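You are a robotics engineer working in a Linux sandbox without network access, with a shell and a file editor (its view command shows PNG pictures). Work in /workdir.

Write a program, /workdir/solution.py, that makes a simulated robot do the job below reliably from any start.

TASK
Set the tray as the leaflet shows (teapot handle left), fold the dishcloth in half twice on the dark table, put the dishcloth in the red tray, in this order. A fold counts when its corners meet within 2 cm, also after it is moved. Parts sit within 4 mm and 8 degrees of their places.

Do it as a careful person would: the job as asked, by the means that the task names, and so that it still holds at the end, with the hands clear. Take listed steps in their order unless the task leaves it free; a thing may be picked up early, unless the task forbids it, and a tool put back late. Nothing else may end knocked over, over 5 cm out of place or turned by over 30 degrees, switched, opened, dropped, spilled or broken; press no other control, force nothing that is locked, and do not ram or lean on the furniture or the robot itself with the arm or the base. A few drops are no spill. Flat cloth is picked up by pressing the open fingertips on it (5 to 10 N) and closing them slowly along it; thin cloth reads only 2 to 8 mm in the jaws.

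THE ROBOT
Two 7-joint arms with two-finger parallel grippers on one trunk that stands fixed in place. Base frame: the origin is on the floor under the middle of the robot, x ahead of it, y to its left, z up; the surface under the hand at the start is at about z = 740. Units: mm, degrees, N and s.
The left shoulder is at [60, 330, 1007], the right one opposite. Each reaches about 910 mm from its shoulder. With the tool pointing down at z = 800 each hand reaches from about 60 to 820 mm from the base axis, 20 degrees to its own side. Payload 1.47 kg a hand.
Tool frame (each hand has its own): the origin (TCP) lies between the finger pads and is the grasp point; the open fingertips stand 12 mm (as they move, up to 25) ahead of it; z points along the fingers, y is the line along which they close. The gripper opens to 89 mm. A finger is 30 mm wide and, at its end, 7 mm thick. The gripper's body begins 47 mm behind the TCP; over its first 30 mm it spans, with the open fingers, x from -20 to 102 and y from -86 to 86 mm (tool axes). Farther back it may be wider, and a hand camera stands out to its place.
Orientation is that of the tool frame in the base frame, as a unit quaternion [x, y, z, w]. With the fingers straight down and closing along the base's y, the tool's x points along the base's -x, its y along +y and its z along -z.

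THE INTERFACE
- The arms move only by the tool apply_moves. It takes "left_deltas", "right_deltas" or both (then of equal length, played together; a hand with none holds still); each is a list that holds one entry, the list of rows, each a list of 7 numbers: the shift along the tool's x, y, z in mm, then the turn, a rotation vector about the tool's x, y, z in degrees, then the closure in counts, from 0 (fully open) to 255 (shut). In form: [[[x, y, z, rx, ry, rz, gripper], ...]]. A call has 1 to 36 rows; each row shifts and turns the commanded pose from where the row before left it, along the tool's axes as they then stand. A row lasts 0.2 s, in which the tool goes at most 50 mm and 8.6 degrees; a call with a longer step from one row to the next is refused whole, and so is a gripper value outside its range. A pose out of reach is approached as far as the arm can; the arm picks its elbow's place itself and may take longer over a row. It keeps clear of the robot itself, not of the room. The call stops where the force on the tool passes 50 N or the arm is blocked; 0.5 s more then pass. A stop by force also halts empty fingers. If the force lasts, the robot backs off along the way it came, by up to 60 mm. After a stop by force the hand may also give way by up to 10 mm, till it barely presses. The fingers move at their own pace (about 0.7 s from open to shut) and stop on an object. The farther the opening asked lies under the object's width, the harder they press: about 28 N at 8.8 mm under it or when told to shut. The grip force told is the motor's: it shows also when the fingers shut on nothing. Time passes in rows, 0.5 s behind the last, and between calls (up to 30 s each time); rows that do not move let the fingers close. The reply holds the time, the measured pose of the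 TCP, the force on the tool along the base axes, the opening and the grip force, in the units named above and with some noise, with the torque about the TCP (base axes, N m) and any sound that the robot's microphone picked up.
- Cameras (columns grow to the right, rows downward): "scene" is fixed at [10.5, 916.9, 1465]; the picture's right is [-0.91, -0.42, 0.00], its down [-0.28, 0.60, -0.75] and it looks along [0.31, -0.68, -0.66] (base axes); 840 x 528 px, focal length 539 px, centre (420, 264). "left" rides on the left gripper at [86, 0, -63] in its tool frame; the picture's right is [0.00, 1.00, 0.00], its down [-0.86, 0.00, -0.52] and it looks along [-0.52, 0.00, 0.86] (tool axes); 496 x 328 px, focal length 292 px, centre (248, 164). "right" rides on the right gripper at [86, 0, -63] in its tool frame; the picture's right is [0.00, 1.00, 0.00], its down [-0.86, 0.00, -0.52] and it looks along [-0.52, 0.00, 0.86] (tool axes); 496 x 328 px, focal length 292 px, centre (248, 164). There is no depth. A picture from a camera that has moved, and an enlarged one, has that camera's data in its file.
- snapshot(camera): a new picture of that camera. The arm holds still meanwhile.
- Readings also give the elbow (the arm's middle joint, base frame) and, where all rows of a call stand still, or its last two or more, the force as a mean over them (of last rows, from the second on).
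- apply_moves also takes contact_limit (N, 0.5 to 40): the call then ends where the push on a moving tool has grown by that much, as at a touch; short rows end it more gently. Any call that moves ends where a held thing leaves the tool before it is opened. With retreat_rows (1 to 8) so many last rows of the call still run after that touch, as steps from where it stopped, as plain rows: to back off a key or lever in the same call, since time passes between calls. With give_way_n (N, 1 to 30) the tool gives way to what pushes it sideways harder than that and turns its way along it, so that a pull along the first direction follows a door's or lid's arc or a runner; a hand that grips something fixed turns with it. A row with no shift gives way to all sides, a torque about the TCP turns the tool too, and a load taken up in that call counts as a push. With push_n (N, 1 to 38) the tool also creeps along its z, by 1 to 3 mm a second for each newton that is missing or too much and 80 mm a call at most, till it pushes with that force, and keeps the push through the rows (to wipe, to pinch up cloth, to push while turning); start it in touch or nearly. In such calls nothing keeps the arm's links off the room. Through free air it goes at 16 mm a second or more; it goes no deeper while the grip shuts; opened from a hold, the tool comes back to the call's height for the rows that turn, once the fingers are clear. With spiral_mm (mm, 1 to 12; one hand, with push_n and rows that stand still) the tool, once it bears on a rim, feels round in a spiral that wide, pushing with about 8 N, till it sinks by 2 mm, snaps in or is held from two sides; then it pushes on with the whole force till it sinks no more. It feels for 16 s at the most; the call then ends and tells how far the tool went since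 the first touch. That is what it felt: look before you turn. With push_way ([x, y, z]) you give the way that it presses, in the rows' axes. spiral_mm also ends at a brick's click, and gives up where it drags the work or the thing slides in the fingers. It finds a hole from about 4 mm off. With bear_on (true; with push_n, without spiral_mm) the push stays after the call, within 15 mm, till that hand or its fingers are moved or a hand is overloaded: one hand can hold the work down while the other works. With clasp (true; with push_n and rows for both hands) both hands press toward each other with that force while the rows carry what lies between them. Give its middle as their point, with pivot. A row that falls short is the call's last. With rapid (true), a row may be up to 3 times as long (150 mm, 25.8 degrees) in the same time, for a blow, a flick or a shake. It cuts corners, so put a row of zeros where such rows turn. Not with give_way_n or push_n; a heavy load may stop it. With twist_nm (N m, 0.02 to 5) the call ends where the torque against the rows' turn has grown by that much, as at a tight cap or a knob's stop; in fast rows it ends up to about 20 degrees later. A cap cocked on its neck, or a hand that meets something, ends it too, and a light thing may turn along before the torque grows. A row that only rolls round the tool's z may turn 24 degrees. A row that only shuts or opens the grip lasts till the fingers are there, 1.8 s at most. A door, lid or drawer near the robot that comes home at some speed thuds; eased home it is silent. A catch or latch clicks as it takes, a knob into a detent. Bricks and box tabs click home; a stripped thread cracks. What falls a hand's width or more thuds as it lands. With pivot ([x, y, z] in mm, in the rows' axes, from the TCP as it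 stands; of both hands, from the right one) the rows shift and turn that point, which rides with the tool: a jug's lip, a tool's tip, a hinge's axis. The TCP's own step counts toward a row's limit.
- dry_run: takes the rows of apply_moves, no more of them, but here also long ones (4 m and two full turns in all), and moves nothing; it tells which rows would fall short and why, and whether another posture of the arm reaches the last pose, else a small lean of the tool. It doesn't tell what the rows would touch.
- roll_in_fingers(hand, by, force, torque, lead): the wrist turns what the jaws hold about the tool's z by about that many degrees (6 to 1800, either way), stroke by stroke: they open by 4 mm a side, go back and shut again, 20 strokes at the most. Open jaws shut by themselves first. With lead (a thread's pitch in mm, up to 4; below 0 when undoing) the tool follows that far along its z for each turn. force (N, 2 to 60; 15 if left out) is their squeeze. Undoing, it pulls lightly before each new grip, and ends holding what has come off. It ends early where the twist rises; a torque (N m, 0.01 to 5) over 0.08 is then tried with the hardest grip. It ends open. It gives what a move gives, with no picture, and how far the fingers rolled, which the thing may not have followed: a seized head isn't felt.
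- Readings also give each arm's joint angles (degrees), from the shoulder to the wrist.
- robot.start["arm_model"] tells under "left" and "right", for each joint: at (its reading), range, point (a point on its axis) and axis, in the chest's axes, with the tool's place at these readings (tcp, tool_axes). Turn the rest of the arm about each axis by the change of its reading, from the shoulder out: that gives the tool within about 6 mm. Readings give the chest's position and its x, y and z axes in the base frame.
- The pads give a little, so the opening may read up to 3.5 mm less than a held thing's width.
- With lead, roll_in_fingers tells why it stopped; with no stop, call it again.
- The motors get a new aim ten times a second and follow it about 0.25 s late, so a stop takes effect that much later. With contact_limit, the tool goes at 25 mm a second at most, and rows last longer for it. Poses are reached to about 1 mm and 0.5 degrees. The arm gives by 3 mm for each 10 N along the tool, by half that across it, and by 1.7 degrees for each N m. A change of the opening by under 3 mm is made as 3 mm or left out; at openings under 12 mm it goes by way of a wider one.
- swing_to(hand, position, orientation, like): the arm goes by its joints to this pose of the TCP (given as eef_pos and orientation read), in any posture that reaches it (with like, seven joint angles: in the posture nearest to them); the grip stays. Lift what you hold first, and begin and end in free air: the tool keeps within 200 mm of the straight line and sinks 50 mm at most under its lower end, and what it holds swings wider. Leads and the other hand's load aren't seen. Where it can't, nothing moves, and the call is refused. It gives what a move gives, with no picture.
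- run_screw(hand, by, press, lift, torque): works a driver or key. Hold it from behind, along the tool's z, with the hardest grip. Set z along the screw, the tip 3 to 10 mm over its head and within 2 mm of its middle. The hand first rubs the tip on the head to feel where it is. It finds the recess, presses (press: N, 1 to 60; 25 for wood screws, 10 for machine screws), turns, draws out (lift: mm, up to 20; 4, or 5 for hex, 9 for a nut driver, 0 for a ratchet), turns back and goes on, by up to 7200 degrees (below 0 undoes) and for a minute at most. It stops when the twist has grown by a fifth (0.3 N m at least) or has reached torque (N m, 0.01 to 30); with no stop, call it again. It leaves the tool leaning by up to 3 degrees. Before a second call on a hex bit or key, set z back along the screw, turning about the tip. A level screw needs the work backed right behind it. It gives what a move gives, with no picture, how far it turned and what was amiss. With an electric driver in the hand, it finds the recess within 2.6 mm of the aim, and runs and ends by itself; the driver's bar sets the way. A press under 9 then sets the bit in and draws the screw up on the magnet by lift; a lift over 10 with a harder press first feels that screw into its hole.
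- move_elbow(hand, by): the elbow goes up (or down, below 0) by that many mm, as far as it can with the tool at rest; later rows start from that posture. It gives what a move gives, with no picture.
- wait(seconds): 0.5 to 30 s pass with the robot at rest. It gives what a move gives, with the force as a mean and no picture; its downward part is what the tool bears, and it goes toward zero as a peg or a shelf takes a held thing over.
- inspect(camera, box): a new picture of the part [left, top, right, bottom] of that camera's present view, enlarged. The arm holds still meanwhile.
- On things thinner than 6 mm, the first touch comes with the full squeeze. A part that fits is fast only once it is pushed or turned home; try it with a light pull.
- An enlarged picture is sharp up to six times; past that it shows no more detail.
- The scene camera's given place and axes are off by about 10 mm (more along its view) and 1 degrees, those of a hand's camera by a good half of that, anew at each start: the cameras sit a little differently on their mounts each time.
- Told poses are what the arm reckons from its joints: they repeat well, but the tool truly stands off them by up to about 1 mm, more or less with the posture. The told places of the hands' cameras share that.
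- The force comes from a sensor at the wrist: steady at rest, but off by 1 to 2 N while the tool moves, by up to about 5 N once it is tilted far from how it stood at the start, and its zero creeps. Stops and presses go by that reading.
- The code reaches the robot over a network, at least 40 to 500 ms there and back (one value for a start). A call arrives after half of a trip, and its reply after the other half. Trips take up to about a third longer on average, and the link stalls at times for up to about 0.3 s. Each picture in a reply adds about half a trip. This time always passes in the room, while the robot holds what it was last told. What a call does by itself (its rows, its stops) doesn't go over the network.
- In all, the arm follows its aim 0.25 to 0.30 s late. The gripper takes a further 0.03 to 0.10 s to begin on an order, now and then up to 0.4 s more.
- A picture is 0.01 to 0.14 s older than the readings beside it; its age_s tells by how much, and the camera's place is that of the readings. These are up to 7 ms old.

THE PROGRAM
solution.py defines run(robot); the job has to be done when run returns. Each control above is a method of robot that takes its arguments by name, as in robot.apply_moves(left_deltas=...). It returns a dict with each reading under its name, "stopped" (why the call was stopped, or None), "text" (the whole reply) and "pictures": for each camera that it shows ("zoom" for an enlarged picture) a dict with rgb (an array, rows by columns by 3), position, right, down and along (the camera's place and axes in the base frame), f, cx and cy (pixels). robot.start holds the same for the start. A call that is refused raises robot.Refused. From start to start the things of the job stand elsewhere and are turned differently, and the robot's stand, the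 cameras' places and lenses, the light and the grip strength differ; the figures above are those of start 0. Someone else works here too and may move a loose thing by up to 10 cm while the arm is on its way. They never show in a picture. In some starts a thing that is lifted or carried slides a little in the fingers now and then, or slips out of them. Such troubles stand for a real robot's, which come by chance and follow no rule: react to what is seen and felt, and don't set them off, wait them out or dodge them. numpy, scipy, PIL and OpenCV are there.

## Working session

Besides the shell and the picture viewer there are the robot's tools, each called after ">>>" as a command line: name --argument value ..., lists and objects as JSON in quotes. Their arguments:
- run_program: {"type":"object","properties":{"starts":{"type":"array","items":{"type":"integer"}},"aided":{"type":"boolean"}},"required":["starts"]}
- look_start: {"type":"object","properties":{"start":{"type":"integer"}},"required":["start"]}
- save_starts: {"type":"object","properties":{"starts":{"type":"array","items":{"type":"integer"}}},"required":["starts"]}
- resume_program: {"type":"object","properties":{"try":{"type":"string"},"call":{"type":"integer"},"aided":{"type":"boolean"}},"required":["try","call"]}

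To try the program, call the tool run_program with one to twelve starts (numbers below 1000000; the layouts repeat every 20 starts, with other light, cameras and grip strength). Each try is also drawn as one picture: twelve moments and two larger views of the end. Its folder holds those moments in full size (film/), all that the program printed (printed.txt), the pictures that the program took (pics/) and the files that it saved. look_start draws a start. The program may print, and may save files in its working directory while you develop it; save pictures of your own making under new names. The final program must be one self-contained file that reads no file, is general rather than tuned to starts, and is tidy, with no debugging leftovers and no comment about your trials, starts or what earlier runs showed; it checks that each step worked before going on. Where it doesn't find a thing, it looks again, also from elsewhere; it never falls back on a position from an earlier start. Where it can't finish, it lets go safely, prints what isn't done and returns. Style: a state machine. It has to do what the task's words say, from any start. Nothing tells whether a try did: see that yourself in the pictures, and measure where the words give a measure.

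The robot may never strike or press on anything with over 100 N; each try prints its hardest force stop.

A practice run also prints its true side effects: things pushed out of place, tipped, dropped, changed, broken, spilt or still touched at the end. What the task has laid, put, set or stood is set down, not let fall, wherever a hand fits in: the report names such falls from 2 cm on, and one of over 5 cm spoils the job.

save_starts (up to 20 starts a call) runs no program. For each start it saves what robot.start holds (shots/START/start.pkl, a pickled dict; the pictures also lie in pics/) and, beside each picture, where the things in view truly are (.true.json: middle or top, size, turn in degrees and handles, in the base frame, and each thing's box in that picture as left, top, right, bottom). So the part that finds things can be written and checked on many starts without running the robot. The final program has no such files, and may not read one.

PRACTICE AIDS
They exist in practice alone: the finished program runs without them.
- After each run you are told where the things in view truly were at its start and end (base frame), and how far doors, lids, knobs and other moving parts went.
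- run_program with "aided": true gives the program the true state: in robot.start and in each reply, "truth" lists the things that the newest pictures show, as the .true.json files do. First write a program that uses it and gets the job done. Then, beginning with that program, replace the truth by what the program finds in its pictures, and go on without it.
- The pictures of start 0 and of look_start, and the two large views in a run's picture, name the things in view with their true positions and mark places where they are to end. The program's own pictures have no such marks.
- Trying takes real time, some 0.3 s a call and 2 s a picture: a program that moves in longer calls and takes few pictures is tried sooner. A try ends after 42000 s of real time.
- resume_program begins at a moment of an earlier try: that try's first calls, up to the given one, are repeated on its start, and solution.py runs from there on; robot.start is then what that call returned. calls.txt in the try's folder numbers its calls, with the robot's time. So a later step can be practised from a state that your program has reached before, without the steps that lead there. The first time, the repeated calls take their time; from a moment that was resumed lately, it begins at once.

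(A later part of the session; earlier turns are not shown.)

View /workdir/dev/a.png

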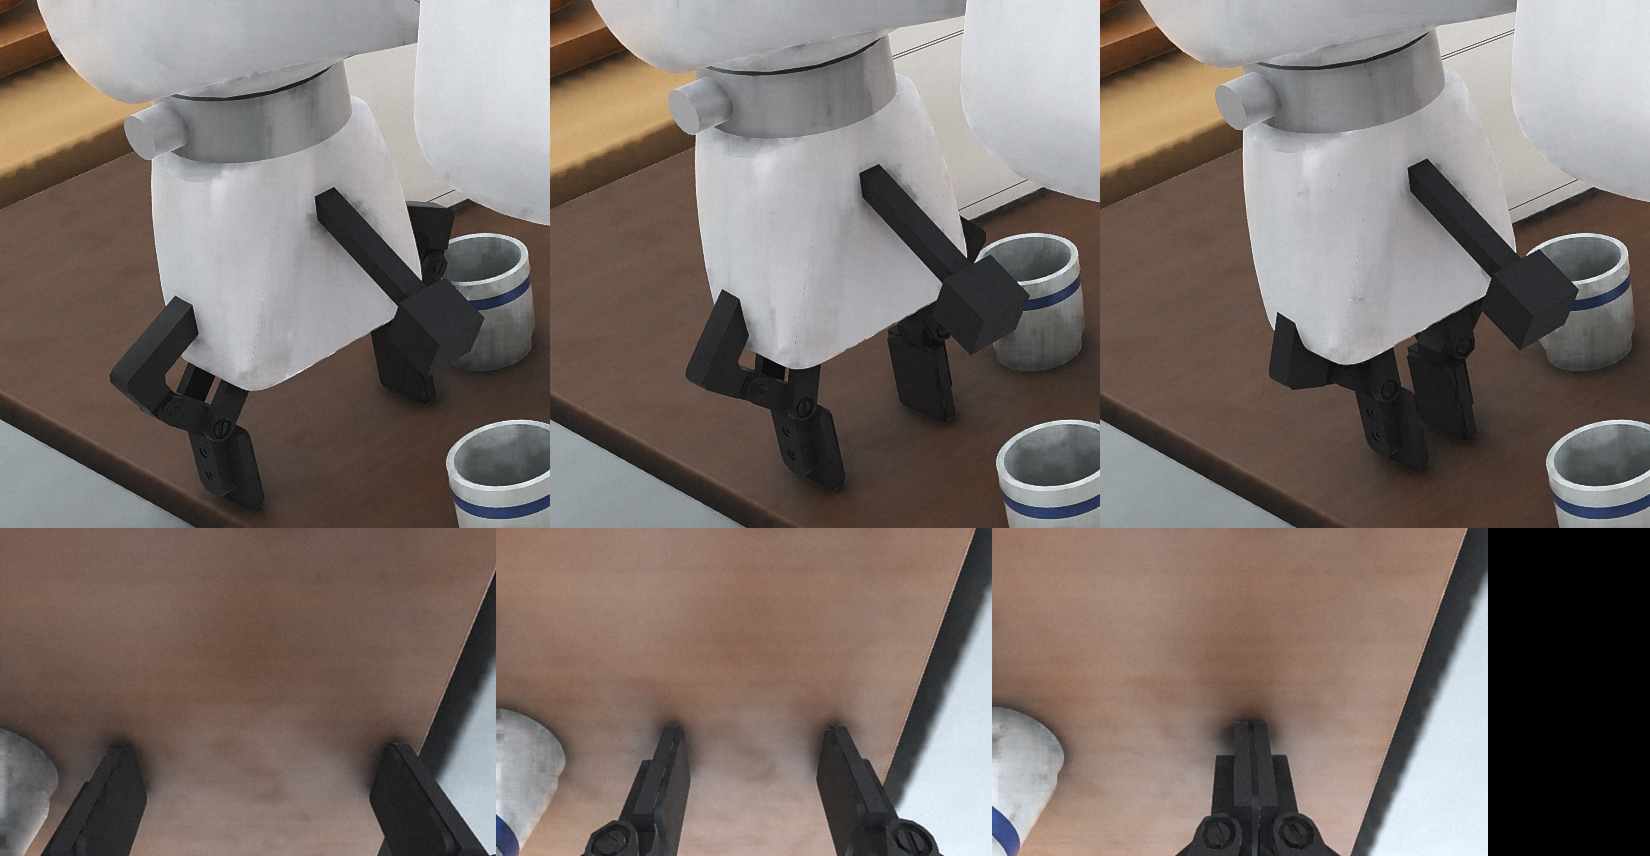

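```bash
cd /workdir; cat > dev/lib0.py <<'E'
import numpy as np, time, json, pickle
from scipy.spatial.transform import Rotation as Rot
DOWN=np.diag([-1.,1,-1])
def Rz(d): return Rot.from_euler('z',d,degrees=True).as_matrix()
def Ry(d): return Rot.from_euler('y',d,degrees=True).as_matrix()
def Rx(d): return Rot.from_euler('x',d,degrees=True).as_matrix()
def G(w): return float(np.clip((89-w)/0.35,0,255))
def tip(w): return float(np.interp(w,[0,8,19,37,54,72,89],[24.8,25.5,25.7,24.8,22.7,18.7,12.7]))
def brief(r,h='left'):
    return f"t={r['time_s']} p={r[h+'_eef_pos']} q={r[h+'_orientation']} F={r[h+'_force']} w={r[h+'_gripper_width']} ff={r[h+'_finger_force']} {'STOP '+r['stopped'][:60] if r['stopped'] else ''}"
class Bot:
    def __init__(s,robot):
        s.r=robot; s.last=robot.start; s.g={h:(0 if robot.start[h+'_gripper_width']>86 else 255 if robot.start[h+'_finger_force']>5 else G(robot.start[h+'_gripper_width'])) for h in ('left','right')}
        s.c={h:s.pose(h) for h in s.g}
    def pose(s,h):
        return np.array(s.last[h+'_eef_pos'],float), Rot.from_quat(s.last[h+'_orientation']).as_matrix()
    def go2(s,ways,step=45,turn=8,hold=0,**k):
        """ways: hand -> list of (p,R[,g]) of equal length"""
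        rows={h:[] for h in ways}
        for i in range(len(next(iter(ways.values())))):
            n=1; seg={}
            for h,w in ways.items():
                p,R=s.c[h]; q,Q,*g=w[i]
                q=p if q is None else np.array(q,float); Q=R if Q is None else Q
                rv=Rot.from_matrix(R.T@Q).as_rotvec(degrees=True)
                n=int(max(n,np.ceil(np.linalg.norm(q-p)/step),np.ceil(np.linalg.norm(rv)/turn),g[1] if len(g)>1 else 1))
                seg[h]=(p,R,q,Q,rv,s.g[h],g[0] if g and g[0] is not None else s.g[h])
            for h,(p,R,q,Q,rv,g0,g1) in seg.items():
                for j in range(n):
                    rows[h].append([*(R.T@(q-p)/n).tolist(),*(rv/n).tolist(),g0+(g1-g0)*(j+1)/n])
                    R=R@Rot.from_rotvec(rv/n,degrees=True).as_matrix()
                s.c[h]=(q,Q); s.g[h]=g1
        for h in rows: rows[h]+=[[0,0,0,0,0,0,s.g[h]]]*hold
        for i in range(0,len(next(iter(rows.values()))),36):
            s.last=s.r.apply_moves(**{h+'_deltas':[rows[h][i:i+36]] for h in rows},**k)
            if s.last['stopped'] or 'push_n' in k:
                for h in ways: s.c[h]=(s.pose(h)[0],s.c[h][1] if 'contact_limit' in k or 'push_n' in k else s.pose(h)[1])
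            if s.last['stopped']: break
        return s.last
    def go(s,h,way,**k): return s.go2({h:way},**k)
    def zoom(s,cam,P,half):
        if cam=='scene': c=s.r.start['pictures']['scene']; W,H=840,528
        else:
            p,R=s.pose(cam); W,H=496,328
            c=dict(position=p+R@[86,0,-63],right=R@[0,1,0],down=R@[-.8557,0,-.5175],along=R@[-.5175,0,.8557],f=292.1,cx=248,cy=164)
        d=np.array(P)-c['position']; z=d@c['along']
        u=c['cx']+c['f']*d@c['right']/z; v=c['cy']+c['f']*d@c['down']/z
        hh=min(half*c['f']/z,H/2); w=min(hh*W/H,W/2)
        u=np.clip(u,w,W-w); v=np.clip(v,hh,H-hh)
        return s.r.inspect(camera=cam,box=[int(u-w),int(v-hh),int(u+w),int(v+hh)])
    def view(s,h,P,yaw,tilt,dist):
        R=Rz(yaw)@Ry(tilt)@DOWN
        c=np.array(P)-R@np.array([-.5175,0,.8557])*dist
        return s.go(h,[(c-R@np.array([86,0,-63.]),R)])
E
cat > dev/e2.py <<'E'
def run(robot):
    b=Bot(robot); h='left'
    for P,hf in (([340,283,772],70),([321,150,758],35),([314,62,756],35),([405,152,775],50),([400,66,750],35),([469,545,765],35),([535,225,750],80)):
        b.zoom('scene',P,hf)
    def view(P,yaw,tilt,dist,z=()):
        r=b.view(h,P,yaw,tilt,dist); print('view',brief(r))
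        robot.snapshot(camera='left')
        for q,hf in z: b.zoom(h,q,hf)
    view([535,225,750],0,25,330)
    view([535,225,750],-60,15,330)
    view([535,225,750],-120,15,330)
    view([535,225,750],-180,20,330)
    small=[([321,150,765],40),([314,62,756],40),([405,152,780],48),([400,66,750],40)]
    for yaw in (-180,-120,-60):
        view([350,280,770],yaw,0,250,[([350,280,780],80)])
        view([360,110,770],yaw,0,260,small if yaw==-120 else ())
    view([360,110,770],-90,30,260,small)
    view([350,280,770],-90,30,260,[([350,280,780],80)])
    view([450,420,770],-90,30,260,[([390,400,775],40)])
    view([450,420,770],-30,0,250,[([514,423,775],40)])
    b.go(h,[([450,300,1000],DOWN)])
    b.go('right',[([430,-130,920],Rz(90)@DOWN)])
    h='right'
    r=b.go(h,[([360,-90,850],Rz(90)@Ry(-40)@DOWN)]); print(brief(r,h))
    robot.snapshot(camera=h)
    for q,hf in small+[([350,280,780],70)]: b.zoom(h,q,hf)
E
cat dev/lib0.py dev/e2.py > solution.py
```

```text
(no output)
```

>>> run_program --starts '[9]' --aided true

```text
start 9: the program ran to its end; ended at 41 s after 58 calls; force stops 0; side effects: none; picture: runs/004_start9/film.png
truly, at the start (base frame, mm): clay teapot middle [340.0, 283.0, 772.0], turned -3.0 degrees; tea strainer middle [321.0, 150.0, 758.0], turned 110.0 degrees; teapot lid middle [314.0, 62.0, 756.0], turned 93.0 degrees; green tea caddy middle [405.0, 152.0, 775.0], turned 87.0 degrees; caddy lid middle [400.0, 66.0, 750.0], turned 94.0 degrees; tasting cup middle [390.0, 400.0, 765.0], turned 94.0 degrees; tasting cup middle [598.0, 442.0, 765.0], turned -101.0 degrees; tasting cup middle [514.0, 423.0, 765.0], turned -13.0 degrees; tasting cup middle [469.0, 545.0, 765.0], turned -31.0 degrees; dishcloth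 middle [436.0, -135.0, 741.0], its own corners [[254.0, 0.0, 741.0], [266.0, -273.0, 741.0], [609.0, -264.0, 741.0], [597.0, 9.0, 742.0]], 100% lying open; dark table top [580.0, 0.0, 740.0], turned -90.0 degrees; towel basket top [450.0, -400.0, 745.0], turned -90.0 degrees; bamboo tea tray middle [535.0, 225.0, 748.0], turned -90.0 degrees
truly, at the end (base frame, mm): clay teapot middle [340.0, 283.0, 772.0], turned -3.0 degrees; tea strainer middle [321.0, 150.0, 758.0], turned 110.0 degrees; teapot lid middle [314.0, 62.0, 756.0], turned 93.0 degrees; green tea caddy middle [405.0, 152.0, 775.0], turned 87.0 degrees; caddy lid middle [400.0, 66.0, 750.0], turned 94.0 degrees; tasting cup middle [390.0, 400.0, 765.0], turned 94.0 degrees; tasting cup middle [598.0, 442.0, 765.0], turned -101.0 degrees; tasting cup middle [514.0, 423.0, 765.0], turned -13.0 degrees; tasting cup middle [469.0, 545.0, 765.0], turned -31.0 degrees; dishcloth middle [436.0, -135.0, 741.0], its own corners [[254.0, 0.0, 741.0], [266.0, -273.0, 741.0], [609.0, -264.0, 741.0], [597.0, 9.0, 742.0]], 100% lying open; dark table top [580.0, 0.0, 740.0], turned -90.0 degrees; red tray middle [450.0, -400.0, 755.0], turned -90.0 degrees; bamboo tea tray middle [535.0, 225.0, 748.0], turned -90.0 degrees; tea tray leaflet middle [794.0, 179.0, 873.0], turned -96.0 degrees
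view t=3.6 p=[550.8, 224.1, 983.6] q=[0.0, 0.976, 0.0, -0.219] F=[-0.1, -0.8, 0.0] w=88.7 ff=0.0 
view t=6.3 p=[523.7, 245.7, 983.4] q=[0.483, 0.865, 0.062, -0.117] F=[0.6, 0.4, -0.6] w=88.7 ff=0.0 
view t=7.5 p=[522.4, 245.0, 983.4] q=[0.483, 0.865, 0.064, -0.119] F=[0.3, 0.0, -0.2] w=88.7 ff=0.0 
view t=8.7 p=[522.5, 245.0, 983.3] q=[0.483, 0.865, 0.064, -0.119] F=[0.2, 0.1, -0.1] w=88.7 ff=0.0 
view t=10.5 p=[553.7, 87.3, 930.9] q=[0.488, 0.872, -0.021, 0.03] F=[0.0, -0.2, 0.2] w=88.7 ff=0.0 
view t=12.2 p=[589.2, 114.7, 932.3] q=[0.487, 0.873, -0.022, 0.033] F=[0.0, -0.3, -0.1] w=88.7 ff=0.0 
view t=14.8 p=[453.2, -8.1, 928.5] q=[0.057, 0.998, -0.033, 0.023] F=[0.1, 0.0, 0.1] w=88.7 ff=0.0 
view t=16.8 p=[599.7, 70.7, 936.9] q=[0.057, 0.998, -0.035, 0.019] F=[-0.3, -0.5, 0.5] w=88.7 ff=0.2 
view t=20.5 p=[486.7, -32.0, 932.3] q=[-0.39, 0.92, -0.041, 0.004] F=[-0.2, -0.2, -0.2] w=88.7 ff=0.0 
view t=22.6 p=[643.1, 21.3, 943.6] q=[-0.388, 0.921, -0.04, 0.002] F=[-0.3, -0.5, 0.3] w=88.7 ff=0.1 
view t=24.1 p=[662.3, 34.0, 943.4] q=[-0.321, 0.944, -0.051, -0.066] F=[-0.3, -0.4, 0.0] w=88.7 ff=0.1 
view t=27.2 p=[544.8, -73.1, 883.5] q=[-0.322, 0.943, -0.051, -0.066] F=[-0.3, -0.5, -0.1] w=88.7 ff=0.1 
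view t=29.1 p=[440.3, -75.1, 848.3] q=[-0.322, 0.943, -0.051, -0.064] F=[-0.1, -0.6, 0.1] w=88.7 ff=0.0 
view t=30.6 p=[440.7, -75.1, 848.1] q=[-0.322, 0.943, -0.051, -0.066] F=[0.0, -0.4, 0.1] w=88.7 ff=0.2 
t=38.8 p=[410.6, -112.8, 922.1] q=[-0.652, 0.755, 0.045, 0.05] F=[-0.3, -0.6, 0.1] w=88.7 ff=0.0
```

```bash
cd /workdir; python3 - <<'E'
s=open('dev/lib0.py').read()
s=s.replace("""            if s.last['stopped']: break
        return s.last""","""            if s.last['stopped']: break
        for h in ways:
            p,R=s.pose(h)
            if np.linalg.norm(p-s.c[h][0])>4 or Rot.from_matrix(R.T@s.c[h][1]).magnitude()>.04:
                print('SHORT',h,(p-s.c[h][0]).round(1),[l for l in s.last['text'].split('\\n') if 'short' in l or 'reach' in l]); s.c[h]=(p,R)
        return s.last""")
open('dev/lib0.py','w').write(s)
s=open('dev/e2.py').read()
for a in ('-60','-120','-180','-90','-30'): s=s.replace(','+a+',',','+a[1:]+',')
s=s.replace('(-180,120,-60)','(180,120,60)').replace('yaw==-120','yaw==120')
s=s.replace("b.go('right',[([430,-130,920],Rz(90)@DOWN)])","b.go('right',[([430,-130,920],Rz(90)@DOWN)]); print(b.last['text'])")
open('dev/e2.py','w').write(s); print(s)
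E
cat dev/lib0.py dev/e2.py > solution.py
```

```text
def run(robot):
    b=Bot(robot); h='left'
    for P,hf in (([340,283,772],70),([321,150,758],35),([314,62,756],35),([405,152,775],50),([400,66,750],35),([469,545,765],35),([535,225,750],80)):
        b.zoom('scene',P,hf)
    def view(P,yaw,tilt,dist,z=()):
        r=b.view(h,P,yaw,tilt,dist); print('view',brief(r))
        robot.snapshot(camera='left')
        for q,hf in z: b.zoom(h,q,hf)
    view([535,225,750],0,25,330)
    view([535,225,750],60,15,330)
    view([535,225,750],120,15,330)
    view([535,225,750],180,20,330)
    small=[([321,150,765],40),([314,62,756],40),([405,152,780],48),([400,66,750],40)]
    for yaw in (180,120,60):
        view([350,280,770],yaw,0,250,[([350,280,780],80)])
        view([360,110,770],yaw,0,260,small if yaw==120 else ())
    view([360,110,770],90,30,260,small)
    view([350,280,770],90,30,260,[([350,280,780],80)])
    view([450,420,770],90,30,260,[([390,400,775],40)])
    view([450,420,770],30,0,250,[([514,423,775],40)])
    b.go(h,[([450,300,1000],DOWN)])
    b.go('right',[([430,-130,920],Rz(90)@DOWN)]); print(b.last['text'])
    h='right'
    r=b.go(h,[([360,90,850],Rz(90)@Ry(-40)@DOWN)]); print(brief(r,h))
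    robot.snapshot(camera=h)
    for q,hf in small+[([350,280,780],70)]: b.zoom(h,q,hf)
```

>>> run_program --starts '[9]' --aided true

```text
start 9: the program ran to its end; ended at 48 s after 58 calls; force stops 0; side effects: none; picture: runs/005_start9/film.png
truly, at the start (base frame, mm): clay teapot middle [340.0, 283.0, 772.0], turned -3.0 degrees; tea strainer middle [321.0, 150.0, 758.0], turned 110.0 degrees; teapot lid middle [314.0, 62.0, 756.0], turned 93.0 degrees; green tea caddy middle [405.0, 152.0, 775.0], turned 87.0 degrees; caddy lid middle [400.0, 66.0, 750.0], turned 94.0 degrees; tasting cup middle [390.0, 400.0, 765.0], turned 94.0 degrees; tasting cup middle [598.0, 442.0, 765.0], turned -101.0 degrees; tasting cup middle [514.0, 423.0, 765.0], turned -13.0 degrees; tasting cup middle [469.0, 545.0, 765.0], turned -31.0 degrees; dishcloth middle [436.0, -135.0, 741.0], its own corners [[254.0, 0.0, 741.0], [266.0, -273.0, 741.0], [609.0, -264.0, 741.0], [597.0, 9.0, 742.0]], 100% lying open; dark table top [580.0, 0.0, 740.0], turned -90.0 degrees; towel basket top [450.0, -400.0, 745.0], turned -90.0 degrees; bamboo tea tray middle [535.0, 225.0, 748.0], turned -90.0 degrees
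truly, at the end (base frame, mm): clay teapot middle [340.0, 283.0, 772.0], turned -3.0 degrees; tea strainer middle [321.0, 150.0, 758.0], turned 110.0 degrees; teapot lid middle [314.0, 62.0, 756.0], turned 93.0 degrees; green tea caddy middle [405.0, 152.0, 775.0], turned 87.0 degrees; caddy lid middle [400.0, 66.0, 750.0], turned 94.0 degrees; tasting cup middle [390.0, 400.0, 765.0], turned 94.0 degrees; tasting cup middle [598.0, 442.0, 765.0], turned -101.0 degrees; tasting cup middle [514.0, 423.0, 765.0], turned -13.0 degrees; tasting cup middle [469.0, 545.0, 765.0], turned -31.0 degrees; dishcloth middle [436.0, -135.0, 741.0], its own corners [[254.0, 0.0, 741.0], [266.0, -273.0, 741.0], [609.0, -264.0, 741.0], [597.0, 9.0, 742.0]], 100% lying open; dark table top [580.0, 0.0, 740.0], turned -90.0 degrees; towel basket top [450.0, -400.0, 745.0], turned -90.0 degrees; bamboo tea tray middle [535.0, 225.0, 748.0], turned -90.0 degrees; tea tray leaflet middle [794.0, 179.0, 873.0], turned -96.0 degrees; red tray middle [450.0, -400.0, 755.0], turned -90.0 degrees
=88.7 ff=0.1 
SHORT left [-1.1  6.2 -1.1] ['left hand out of reach, approached as far as the arm can: row 4 (row 4: the arm would meet the other arm; short by 7.0 mm and 0.0 degrees)']
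view t=20.2 p=[383.2, 74.2, 928.4] q=[0.866, -0.499, -0.002, 0.001] F=[0.2, -0.2, 0.0] w=88.7 ff=0.2 
view t=23.8 p=[328.5, 242.6, 920.8] q=[-0.499, 0.867, -0.003, 0.0] F=[0.0, -0.3, 0.0] w=88.7 ff=0.2 
view t=26.7 p=[336.6, 68.8, 929.4] q=[-0.5, 0.866, -0.003, 0.0] F=[0.1, 0.0, 0.0] w=88.7 ff=0.2 
view t=28.9 p=[360.5, 148.5, 932.1] q=[-0.682, 0.684, -0.185, -0.181] F=[-0.8, -0.6, 0.7] w=88.7 ff=0.1 
view t=32.6 p=[351.7, 317.7, 931.3] q=[-0.681, 0.685, -0.185, -0.18] F=[-0.6, -0.8, 0.6] w=88.7 ff=0.1 
view t=34.8 p=[451.8, 457.8, 931.8] q=[-0.681, 0.685, -0.185, -0.181] F=[-0.5, -0.6, 0.3] w=88.7 ff=0.1 
view t=37.9 p=[414.0, 397.9, 920.8] q=[-0.258, 0.966, -0.001, 0.001] F=[0.3, 0.1, 0.2] w=88.7 ff=0.1 
SHORT left [-3.3  6.7 -6.8] ['left hand out of reach, approached as far as the arm can: row 4 (row 4: joint 1, 7 at its end (1 is at the shoulder); short by 10.0 mm and 3.0 degrees)']
SHORT right [-5.1  7.  14.2] ['right hand out of reach, approached as far as the arm can: row 12 (row 12: joint 2, 7 at its end (1 is at the shoulder); short by 17.0 mm and 8.0 degrees)']
time_s: 44.4
left_eef_pos: [446.7, 306.8, 993.3]
left_orientation: [-0.025, 1.0, 0.004, 0.001]
left_force: [0.3, -0.1, 0.0]
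left_ft_torque: [0.01, 0.04, -0.01]
left_gripper_width: 88.7
left_finger_force: 0.0
left_joint angles: [174.8, 16.9, -172.0, 129.8, 2.0, 67.0, -175.4]
left_elbow: [25.0, 319.1, 1302.0]
right_eef_pos: [424.9, -123.0, 934.2]
right_orientation: [-0.657, 0.754, 0.002, -0.001]
right_force: [-0.1, -0.3, 0.3]
right_ft_torque: [0.04, -0.03, 0.01]
right_gripper_width: 88.7
right_finger_force: 0.1
right_joint angles: [156.5, -115.8, -43.5, 122.3, -91.5, 141.6, -175.2]
right_elbow: [332.2, -409.1, 913.9]
right hand out of reach, approached as far as the arm can: row 12 (row 12: joint 2, 7 at its end (1 is at the shoulder); short by 17.0 mm and 8.0 degrees)
right joints allow a turn about the tool's z of: [350.0, 0.0]
chest position: [0.0, 0.2, 1007.2]
chest axes: [[1.0, 0.0, 0.0], [0.0, 1.0, 0.0], [0.0, 0.0, 1.0]]
SHORT right [  35.5 -123.6   50.2] ['right hand out of reach, approached as far as the arm can: row 3 (row 3: joint 2, 7 at its end (1 is at the shoulder); short by 19.0 mm and 4.0 degrees)']
t=45.7 p=[395.5, -33.6, 900.2] q=[-0.669, 0.73, 0.1, 0.099] F=[-0.1, -0.3, -0.1] w=88.7 ff=0.0
```

```bash
cd /workdir; cat > dev/mont.py <<'E'
import cv2,numpy as np,glob,sys,os
def mont(files,out,cols=3,w=560):
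    ims=[]
    for f in files:
        i=cv2.imread(f) if isinstance(f,str) else f
        i=cv2.resize(i,(w,int(w*328/496)),interpolation=cv2.INTER_AREA if i.shape[1]>w else cv2.INTER_CUBIC)
        if isinstance(f,str): cv2.putText(i,os.path.basename(f)[:-4],(3,14),0,.5,(0,255,255),1)
        ims.append(i)
    while len(ims)%cols: ims.append(np.zeros_like(ims[0]))
    cv2.imwrite(out,np.vstack([np.hstack(ims[i:i+cols]) for i in range(0,len(ims),cols)]))
if __name__=='__main__':
    mont(sys.argv[3:],'dev/a.png',int(sys.argv[1]),int(sys.argv[2]))
E
python3 dev/mont.py 4 480 $(ls runs/005_start9/pics/*zoom.png | head -24)
```

```text
(no output)
```

View /workdir/dev/a.png

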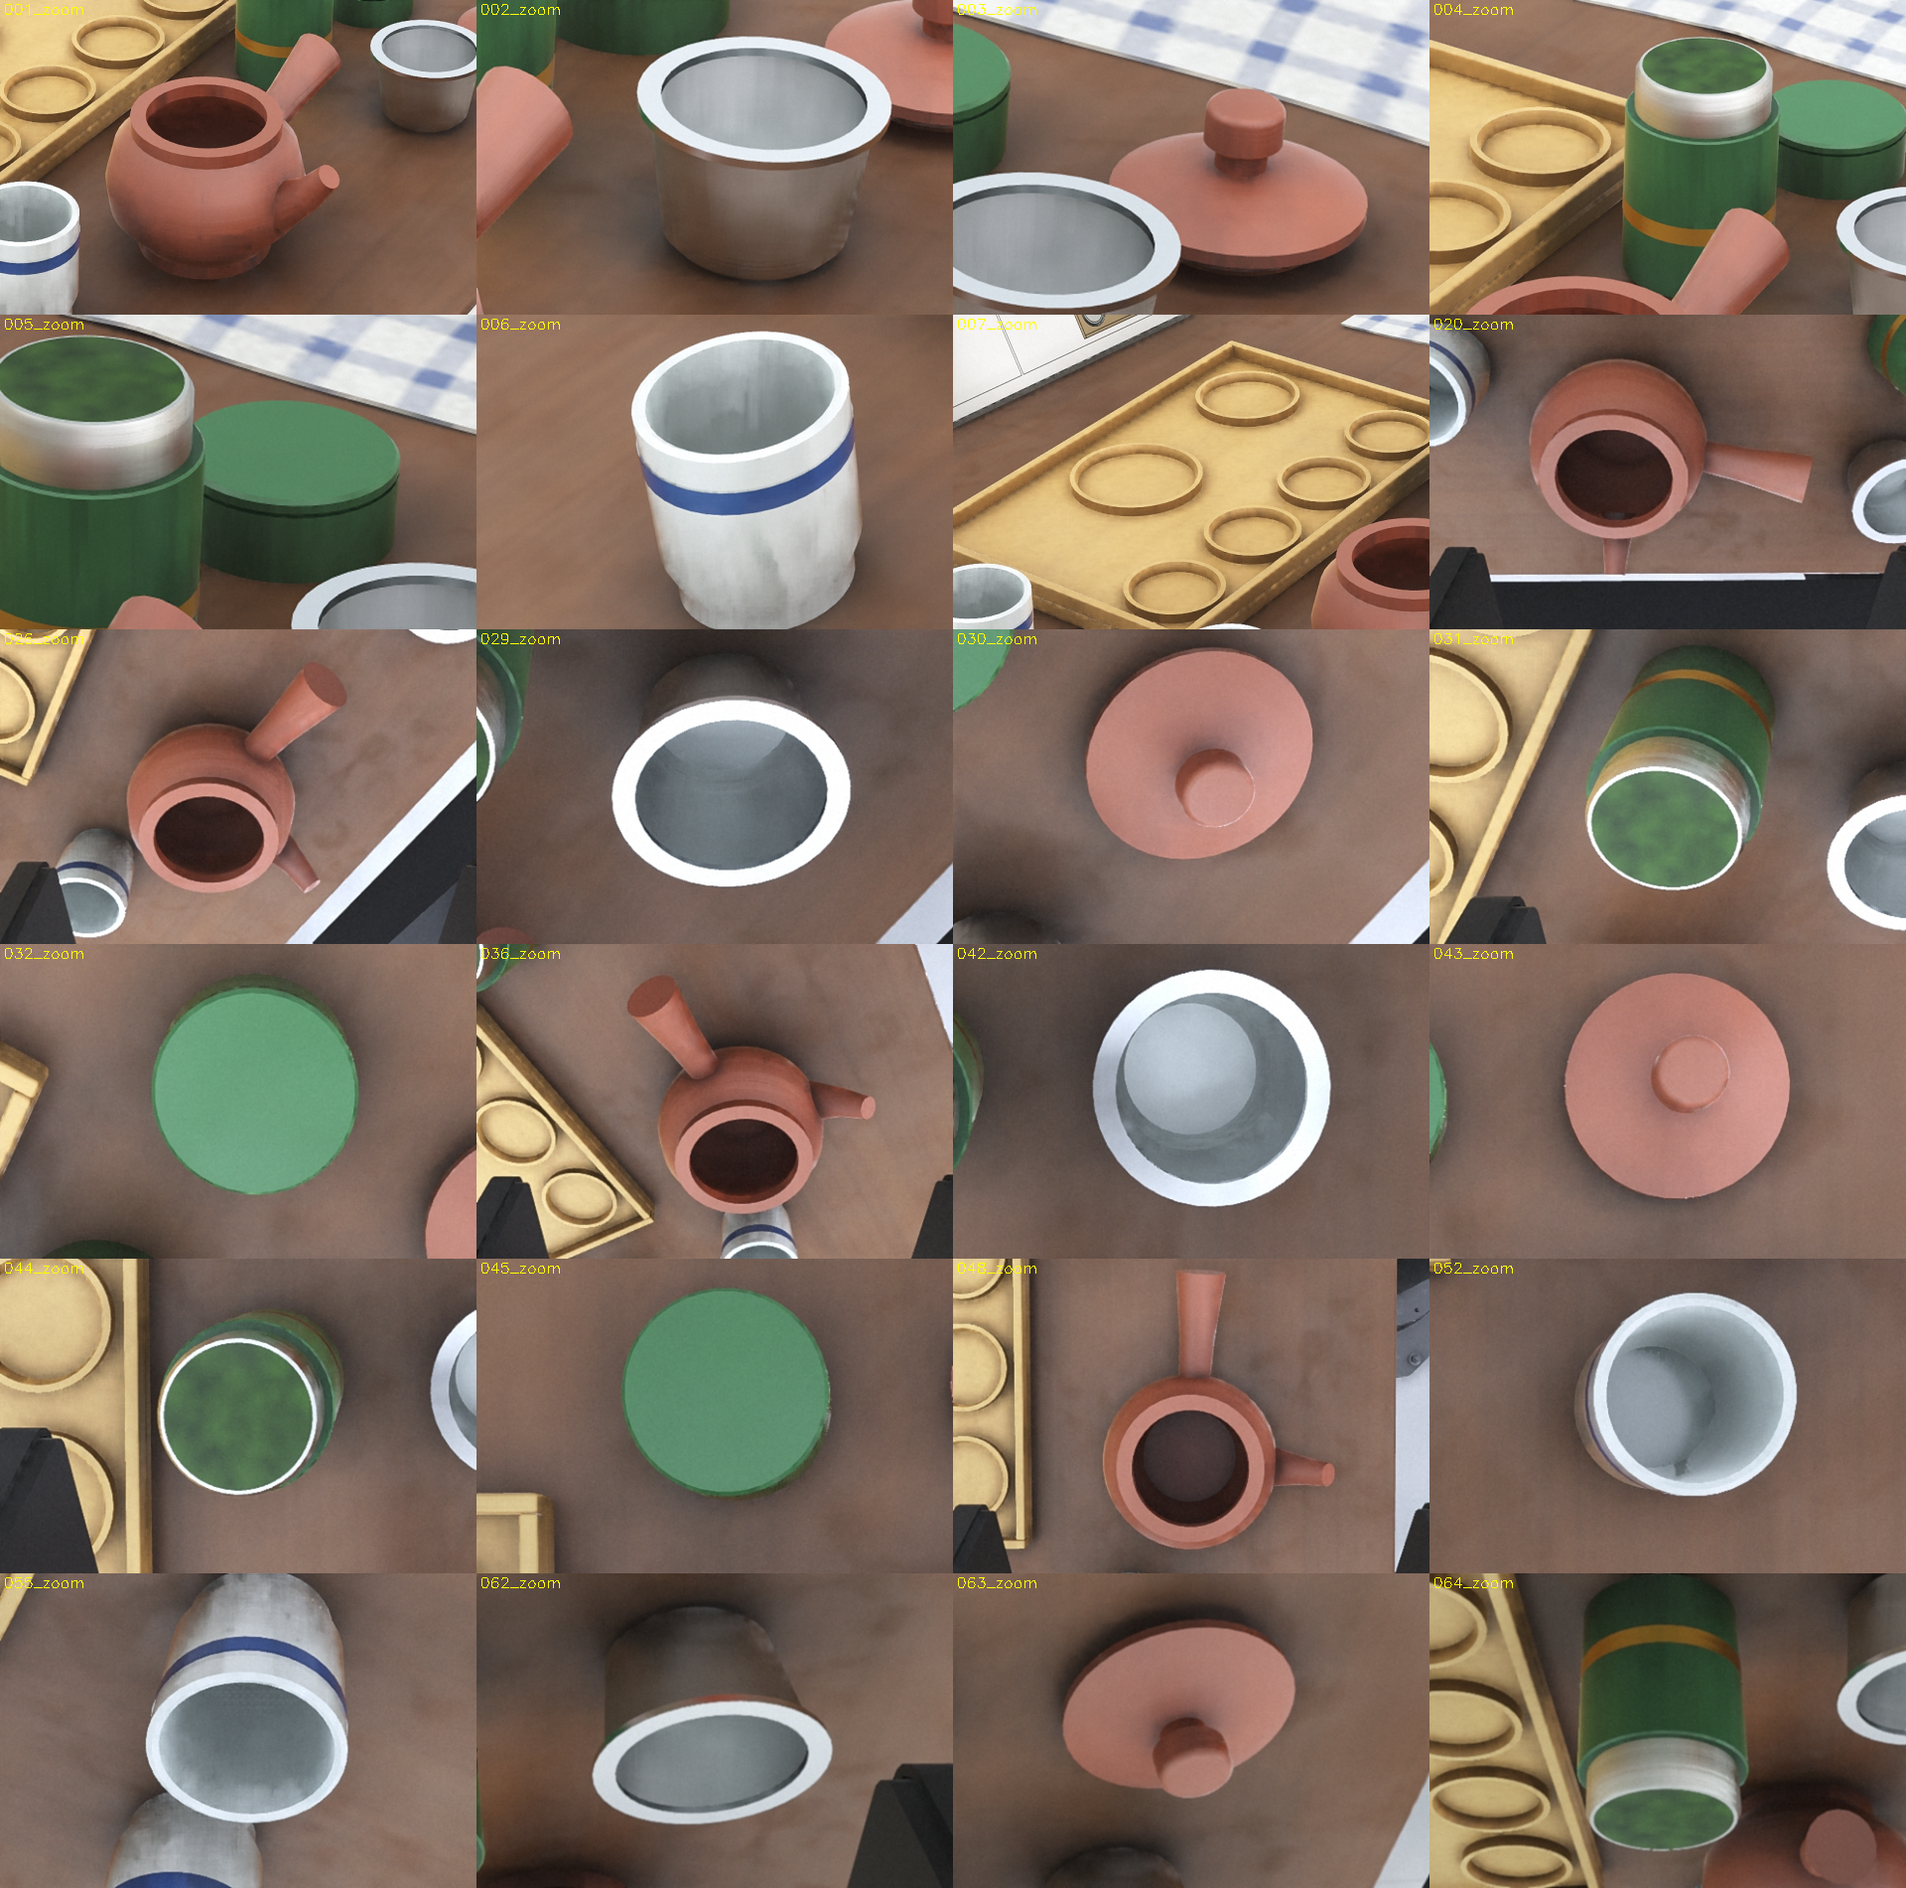

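```bash
cd /workdir; cat > dev/vis0.py <<'E'
import numpy as np,cv2,json,glob
from scipy.spatial.transform import Rotation as Rot
from scipy.optimize import least_squares
from scipy.ndimage import map_coordinates,gaussian_filter
def load(f):
    d=json.load(open(f[:-4]+'.json')); d={k:np.array(v) if isinstance(v,list) else v for k,v in d.items()}
    d['rgb']=cv2.imread(f)[:,:,::-1].copy(); d['name']=f; return d
def proj(pic,P,cal=np.zeros(8)):
    A=np.array([pic['right'],pic['down'],pic['along']])
    q=((np.asarray(P,float)-pic['position'])@A.T-cal[:3])@Rot.from_rotvec(cal[3:6],degrees=True).as_matrix()
    n=q[...,:2]/q[...,2:]
    n=n*(1+cal[6]/100+cal[7]/100*(n**2).sum(-1,keepdims=True))
    return n*pic['f']+[pic['cx']-.5,pic['cy']-.5]
def ortho(pic,z,x0,x1,y0,y1,s,cal=np.zeros(8)):
    X,Y=np.meshgrid(np.arange(x1,x0,-s),np.arange(y1,y0,-s),indexing='ij')
    uv=proj(pic,np.stack([X,Y,np.full_like(X,z)],-1),cal).astype(np.float32)
    return cv2.remap(pic['rgb'],uv[...,0],uv[...,1],cv2.INTER_CUBIC)
E
cat > dev/g1.py <<'E'
exec(open('dev/vis0.py').read())
fs=sorted(glob.glob('runs/005_start9/pics/*left.png'))[1:5]
ims=[ortho(load(f),751.,435,635,75,375,.4) for f in fs]
cv2.imwrite('dev/a.png',np.vstack([np.hstack(ims[:2]),np.hstack(ims[2:])])[:,:,::-1])
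E
python3 dev/g1.py; cat runs/005_start9/pics/020_zoom.json
```

```text
{"position": [480.3, 280.0, 982.8], "right": [-0.0011, -1.0, 0.0018], "down": [-0.8554, 0.0019, 0.5181], "along": [-0.5181, -0.001, -0.8554], "f": 493.8, "cx": 248.8, "cy": 153.9, "age_s": 0.044}
```

View /workdir/dev/a.png

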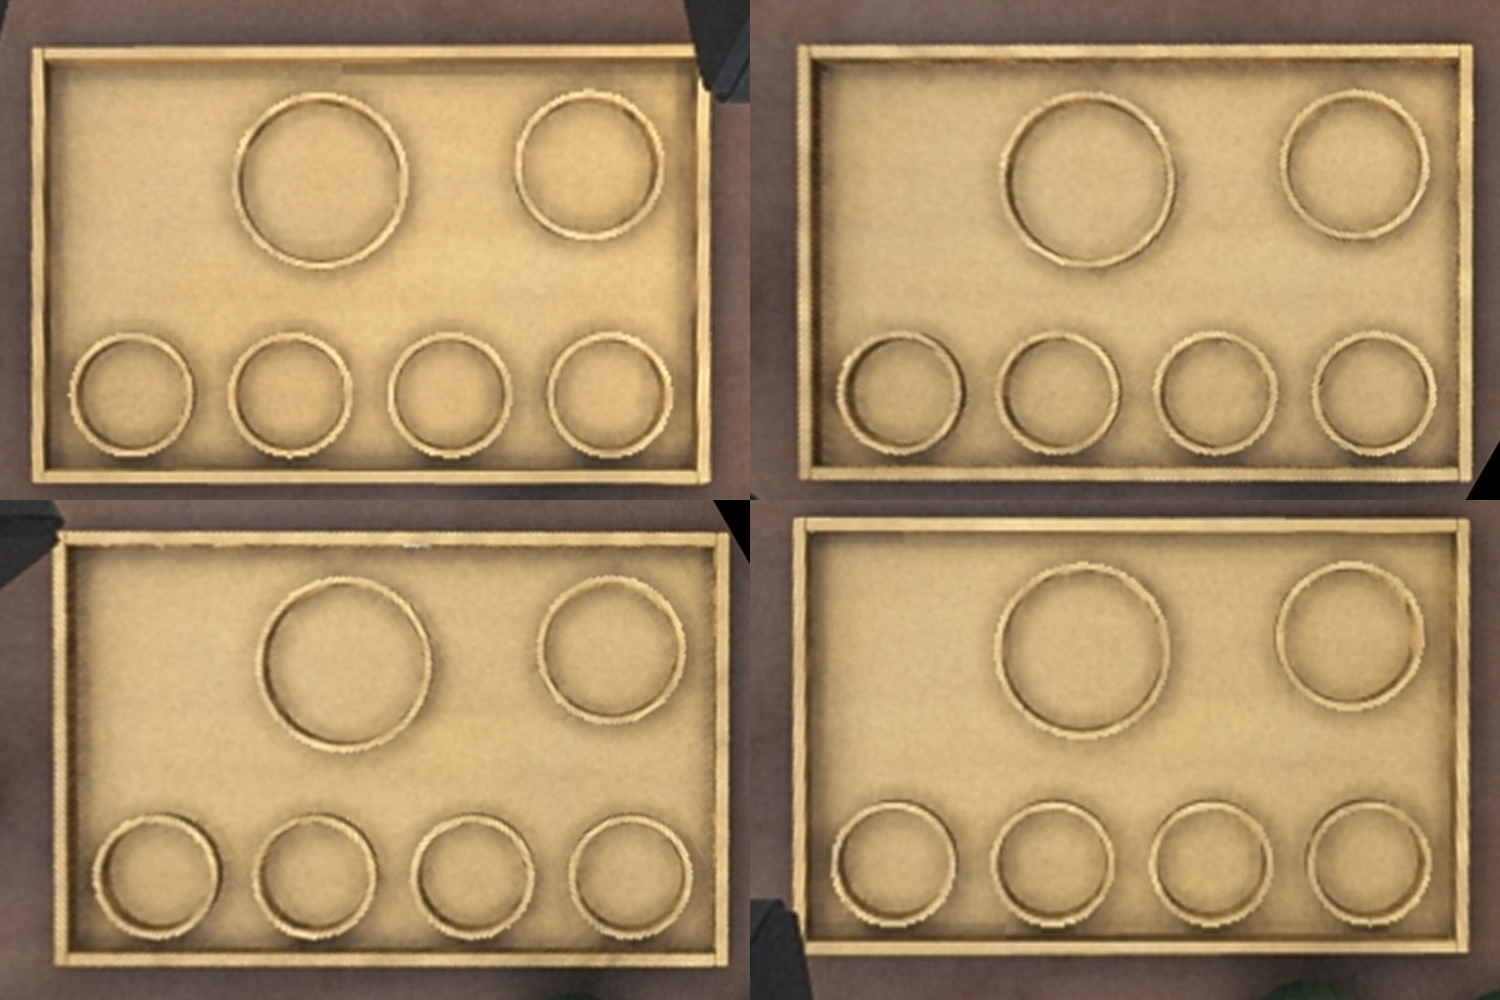

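```bash
cd /workdir; cat > dev/g2.py <<'E'
exec(open('dev/vis0.py').read())
np.set_printoptions(precision=2,suppress=True,linewidth=160)
D='runs/005_start9/pics/'
fs=sorted(glob.glob(D+'*left.png'))[1:]
pics=[load(f) for f in fs]
zs={int(f[-12:-9]):load(f) for f in glob.glob(D+'*zoom.png')}
def meas(pic,c,r,z,cal,kind,rng,n=72,ch=None,w=1.5):
    a=np.arange(n)*2*np.pi/n; u=np.stack([np.cos(a),np.sin(a),0*a],1); t=np.arange(-rng-3,rng+3.01,.1)
    P=np.array([c[0],c[1],z])+u[:,None]*(r+t)[None,:,None]
    uv=proj(pic,P,cal); g=pic['rgb'].astype(float)@(np.array([.3,.5,.2]) if ch is None else np.array(ch))
    ok=((uv>1)&(uv<[494,326])).all((1,2))
    I=map_coordinates(g,[uv[...,1],uv[...,0]],order=1)
    from scipy.ndimage import gaussian_filter1d as gf
    if kind=='ridge': S=-gf(I,w*7,1,order=2)*(w*7)**2; ok&=I.min(1)>60
    else: S=kind*gf(I,4,1,order=1)*10
    S=S[:,30:-30]; k=S.argmax(1); ok&=(k>0)&(k<S.shape[1]-1)&(S.max(1)>(3 if kind=='ridge' else 8))
    return a[ok],uv[np.arange(n),k+30][ok]
def back(pic,uv,z,cal):
    n=(uv-[pic['cx']-.5,pic['cy']-.5])/pic['f']; m=n.copy()
    for _ in range(4): m=n/(1+cal[6]/100+cal[7]/100*(m**2).sum(-1,keepdims=True))
    A=np.array([pic['right'],pic['down'],pic['along']])
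    d=np.c_[m,np.ones(len(m))]@Rot.from_rotvec(cal[3:6],degrees=True).as_matrix().T@A
    o=pic['position']+cal[:3]@A
    return (o+d*((z-o[2])/d[:,2])[:,None])[:,:2]
# circles: name: [x,y,z,r], kind, channel
C={'pot':[569,245,751,33.5],'cad':[575,138,751,28]}
for i,y in enumerate((95.5,32,-32,-95.5)): C[f'c{i}']=[483,225+y,751,23.3]
offs=[(-6,4),(-5,-2),(1,-3),(7,-1)]
obs=[]
cal=np.zeros(8)
for p,o in zip(pics[:4],offs):
    for k,c in C.items():
        cc=np.array(c[:2])+o
        for rng in (5,3,2):
            a,uv=meas(p,cc,c[3],751,cal,'ridge',rng); Q=back(p,uv,751,cal)
            cc=least_squares(lambda x:np.linalg.norm(Q-x,axis=1)-c[3],cc,loss='cauchy',f_scale=.5).x
        obs.append((p,k,uv))
def solve(obs,C,cal,free,zfix={}):
    ks=list(C)
    def f(x):
        cl=cal.copy(); cl[:free]=x[:free]; cs=dict(zip(ks,x[free:].reshape(-1,4)))
        return np.concatenate([np.linalg.norm(back(p,uv,cs[k][2],cl)-cs[k][:2],axis=1)-cs[k][3] for p,k,uv in obs]+[cl[:3]/5*.3,cl[3:6]/.5*.3]+[[(cs[k][2]-z)*5 for k,z in zfix.items()]]+[[(cs[k][2]-C[k][2])*.02 for k in ks]])
    s=least_squares(f,np.r_[cal[:free],np.ravel([C[k] for k in ks])],loss='soft_l1',f_scale=.4)
    cl=cal.copy(); cl[:free]=s.x[:free]
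    print('rms',np.median(abs(s.fun))*1.48,'cal',cl)
    return cl,dict(zip(ks,s.x[free:].reshape(-1,4)))
cal,C=solve(obs,C,cal,6,{k:751 for k in C})
for k in C: print(k,C[k])
W=[.3,.5,.2]
E={'str_o':([321,150,776,29.5],-1,W),'str_i':([321,150,776,23.7],1,W),'cadtop':([405,152,810,21.5],-1,[1,0,0]),'cadlid':([400,66,760,25],-1,[0,1,0]),
 'lid':([314,62,749,29.5],-1,[1,0,0]),'pot_i':([355,311,804,27],1,[1,0,0]),'pot_o':([355,311,804,34],-1,[0,1,0]),'cup':([390,400,790,24],-1,W),'cup_i':([390,400,790,21],1,W),'cup2':([514,423,790,24],-1,W)}
for k in E: C[k]=np.array(E[k][0],float)
allp=pics+[zs[i] for i in zs if 10<i<58]
for it,rng in enumerate((5,3,1.5,1.2)):
    obs=[]
    for p in allp:
        for k,c in C.items():
            a,uv=meas(p,c[:2],c[3],c[2],cal,E[k][1] if k in E else 'ridge',rng if k in E else min(rng,2),ch=E[k][2] if k in E else None)
            if len(a)>45: obs.append((p,k,uv))
    cal,C=solve(obs,C,cal,6 if it<2 else 8,{'str_o':776,'cup':790,'cadlid':760} if it else {k:C[k][2] for k in C})
for k in C: print(k,C[k],sum(o[1]==k for o in obs))
for p,k,uv in obs:
    if k in('str_o','pot','cup'):
        Q=back(p,uv,C[k][2],cal); s=least_squares(lambda x:np.linalg.norm(Q-x[:2],axis=1)-x[2],C[k][[0,1,3]],loss='cauchy',f_scale=.5)
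        print(p['name'][-12:-4],k,s.x-C[k][[0,1,3]],end=' | ')
import pickle; pickle.dump((cal,C),open('dev/cal9.pkl','wb'))
E
time python3 dev/g2.py
```

```text
rms 0.1424251346110745 cal [ -5.59   3.47 103.92  -0.32   0.97  -1.5    0.     0.  ]
pot [557.82 238.83 750.99  23.29]
cad [563.96 165.35 751.02  19.53]
c0 [497.69 289.05 750.97  16.19]
c1 [498.93 245.35 750.97  16.16]
c2 [500.15 201.73 750.99  16.16]
c3 [501.4  158.15 751.01  16.16]
rms 0.1496239440760651 cal [ -5.3    3.02 120.54  -0.4    1.    -1.48   0.     0.  ]
rms 0.15433662997895622 cal [ -5.12   3.01 128.43  -0.37   1.    -1.51   0.     0.  ]
rms 0.1665395352359846 cal [ -4.83   2.33 131.58  -0.55   0.94  -1.38   1.03  -2.91]
rms 0.1557351170354603 cal [ -4.8    2.27 134.36  -0.56   0.95  -1.35   1.07  -3.18]
pot [554.61 236.83 750.81  20.07] 4
cad [559.76 173.55 750.78  16.85] 4
c0 [503.04 280.25 750.56  13.95] 4
c1 [504.09 242.53 750.75  13.93] 4
c2 [505.05 205.04 750.77  13.92] 4
c3 [505.95 167.43 750.73  13.97] 4
str_o [-3009617.48 -3089951.94      776.   -3228157.43] 0
str_i [3110646.92 3019272.55     776.   2991784.41] 0
cadtop [-257023.72 2482835.17     810.   2959700.01] 0
cadlid [-246258.81 -146959.38     760.   -116548.02] 0
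lid [ 3064012.19 -6719975.92      749.   -3185982.99] 0
pot_i [3326009.57 6143539.69     804.   3536776.27] 0
pot_o [ -6213489.38  -2642008.76       804.   -10122782.1 ] 0
cup [ -6762702.33 -10056554.44       790.    -1822619.65] 0
cup_i [ 3070288.38 -1777733.42      790.   -1509206.2 ] 0
cup2 [1666911.11 2927458.9      790.   2866374.81] 0
009_left pot [0.12 0.02 0.11] | 012_left pot [-0.07 -0.1  -0.02] | 014_left pot [-0.15  0.08 -0.04] | 017_left pot [ 0.11 -0.01 -0.05] | 
real	0m5.657s
user	0m7.945s
sys	0m0.159s
```

```bash
cd /workdir; python3 - <<'E'
s=open('dev/g2.py').read()
s=s.replace("[np.linalg.norm(back(p,uv,cs[k][2],cl)-cs[k][:2],axis=1)-cs[k][3] for p,k,uv in obs]","[(np.linalg.norm(back(p,uv,cs[k][2],cl)-cs[k][:2],axis=1)-cs[k][3])*250/(p['position'][2]+cl[:3]@np.array([p['right'],p['down'],p['along']])[:,2]-cs[k][2]) for p,k,uv in obs]")
s=s.replace("[[(cs[k][2]-C[k][2])*.02 for k in ks]]","[np.ravel([(cs[k]-C[k])*.02 for k in ks])]")
s=s.replace("cal,C=solve(obs,C,cal,6,{k:751 for k in C})","cal,C=solve(obs,C,cal,6,{k:751 for k in C}); cal0=cal")
open('dev/g2.py','w').write(s)
E
time python3 dev/g2.py
```

```text
rms 0.1338098403859641 cal [-8.5   3.95  6.28 -0.38  1.08 -2.28  0.    0.  ]
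pot [567.38 245.67 751.    33.43]
cad [577.63 140.35 751.01  28.03]
c0 [480.09 316.52 750.98  23.23]
c1 [482.74 253.83 750.97  23.19]
c2 [485.35 191.28 750.99  23.19]
c3 [488.01 128.79 751.    23.18]
rms 0.2166768360550184 cal [-5.28  6.53 -2.39  0.07  0.46  0.1   0.    0.  ]
rms 0.23124489274251936 cal [-5.27  5.66 -2.87 -0.14  0.47  0.13  0.    0.  ]
rms 0.23151449809198726 cal [-5.27  5.66 -2.78 -0.14  0.47  0.13 -0.05  0.04]
rms 0.22338729391205744 cal [-5.28  5.65 -2.69 -0.14  0.47  0.13 -0.09  0.06]
pot [568.97 244.79 752.21  34.21] 6
cad [574.84 136.62 752.51  28.73] 5
c0 [482.81 320.92 752.57  23.72] 9
c1 [482.73 256.89 752.57  23.69] 10
c2 [482.67 192.87 752.58  23.69] 8
c3 [482.61 128.82 752.69  23.7 ] 7
str_o [320.63 150.36 775.8   29.75] 9
str_i [320.64 150.34 775.83  23.67] 9
cadtop [404.51 151.75 809.95  21.6 ] 12
cadlid [399.6   65.29 758.55  25.55] 8
lid [313.29  61.78 749.53  29.61] 7
pot_i [354.16 308.61 803.89  27.23] 12
pot_o [354.17 308.6  803.85  34.53] 11
cup [389.94 399.59 789.98  24.68] 9
cup_i [389.93 399.59 789.94  21.2 ] 9
cup2 [513.9  422.79 789.61  24.69] 7
009_left pot [ 0.59 -0.03  0.09] | 012_left pot [0.05 0.16 0.02] | 012_left cup [0.15 0.11 0.06] | 014_left pot [-0.14 -0.17 -0.  ] | 014_left str_o [ 0.19 -0.19  0.09] | 017_left pot [-0.1   0.07 -0.02] | 019_left str_o [0.07 0.01 0.04] | 019_left cup [0.09 0.12 0.03] | 022_left str_o [0.07 0.22 0.04] | 025_left str_o [-0.12 -0.02 -0.03] | 025_left cup [0.02 0.19 0.08] | 028_left str_o [ 0.07 -0.12  0.13] | 035_left pot [ 0.04  0.09 -0.03] | 035_left cup [ 0.03 -0.23 -0.  ] | 038_left str_o [0.22 0.17 0.14] | 041_left str_o [-0.26 -0.04 -0.01] | 047_left cup [-0.27 -0.02  0.  ] | 051_left cup [ 0.14 -0.13  0.02] | 054_left pot [-0.27 -0.26  0.04] | 054_left cup [-0.13  0.03  0.01] | 052_zoom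 cup [ 0.07 -0.13 -0.11] | 029_zoom str_o [-0.03 -0.05 -0.16] | 042_zoom str_o [-0.2 -0.  -0.2] | 026_zoom cup [0.29 0.25 0.19] | 
real	0m18.480s
user	0m22.908s
sys	0m0.194s
```

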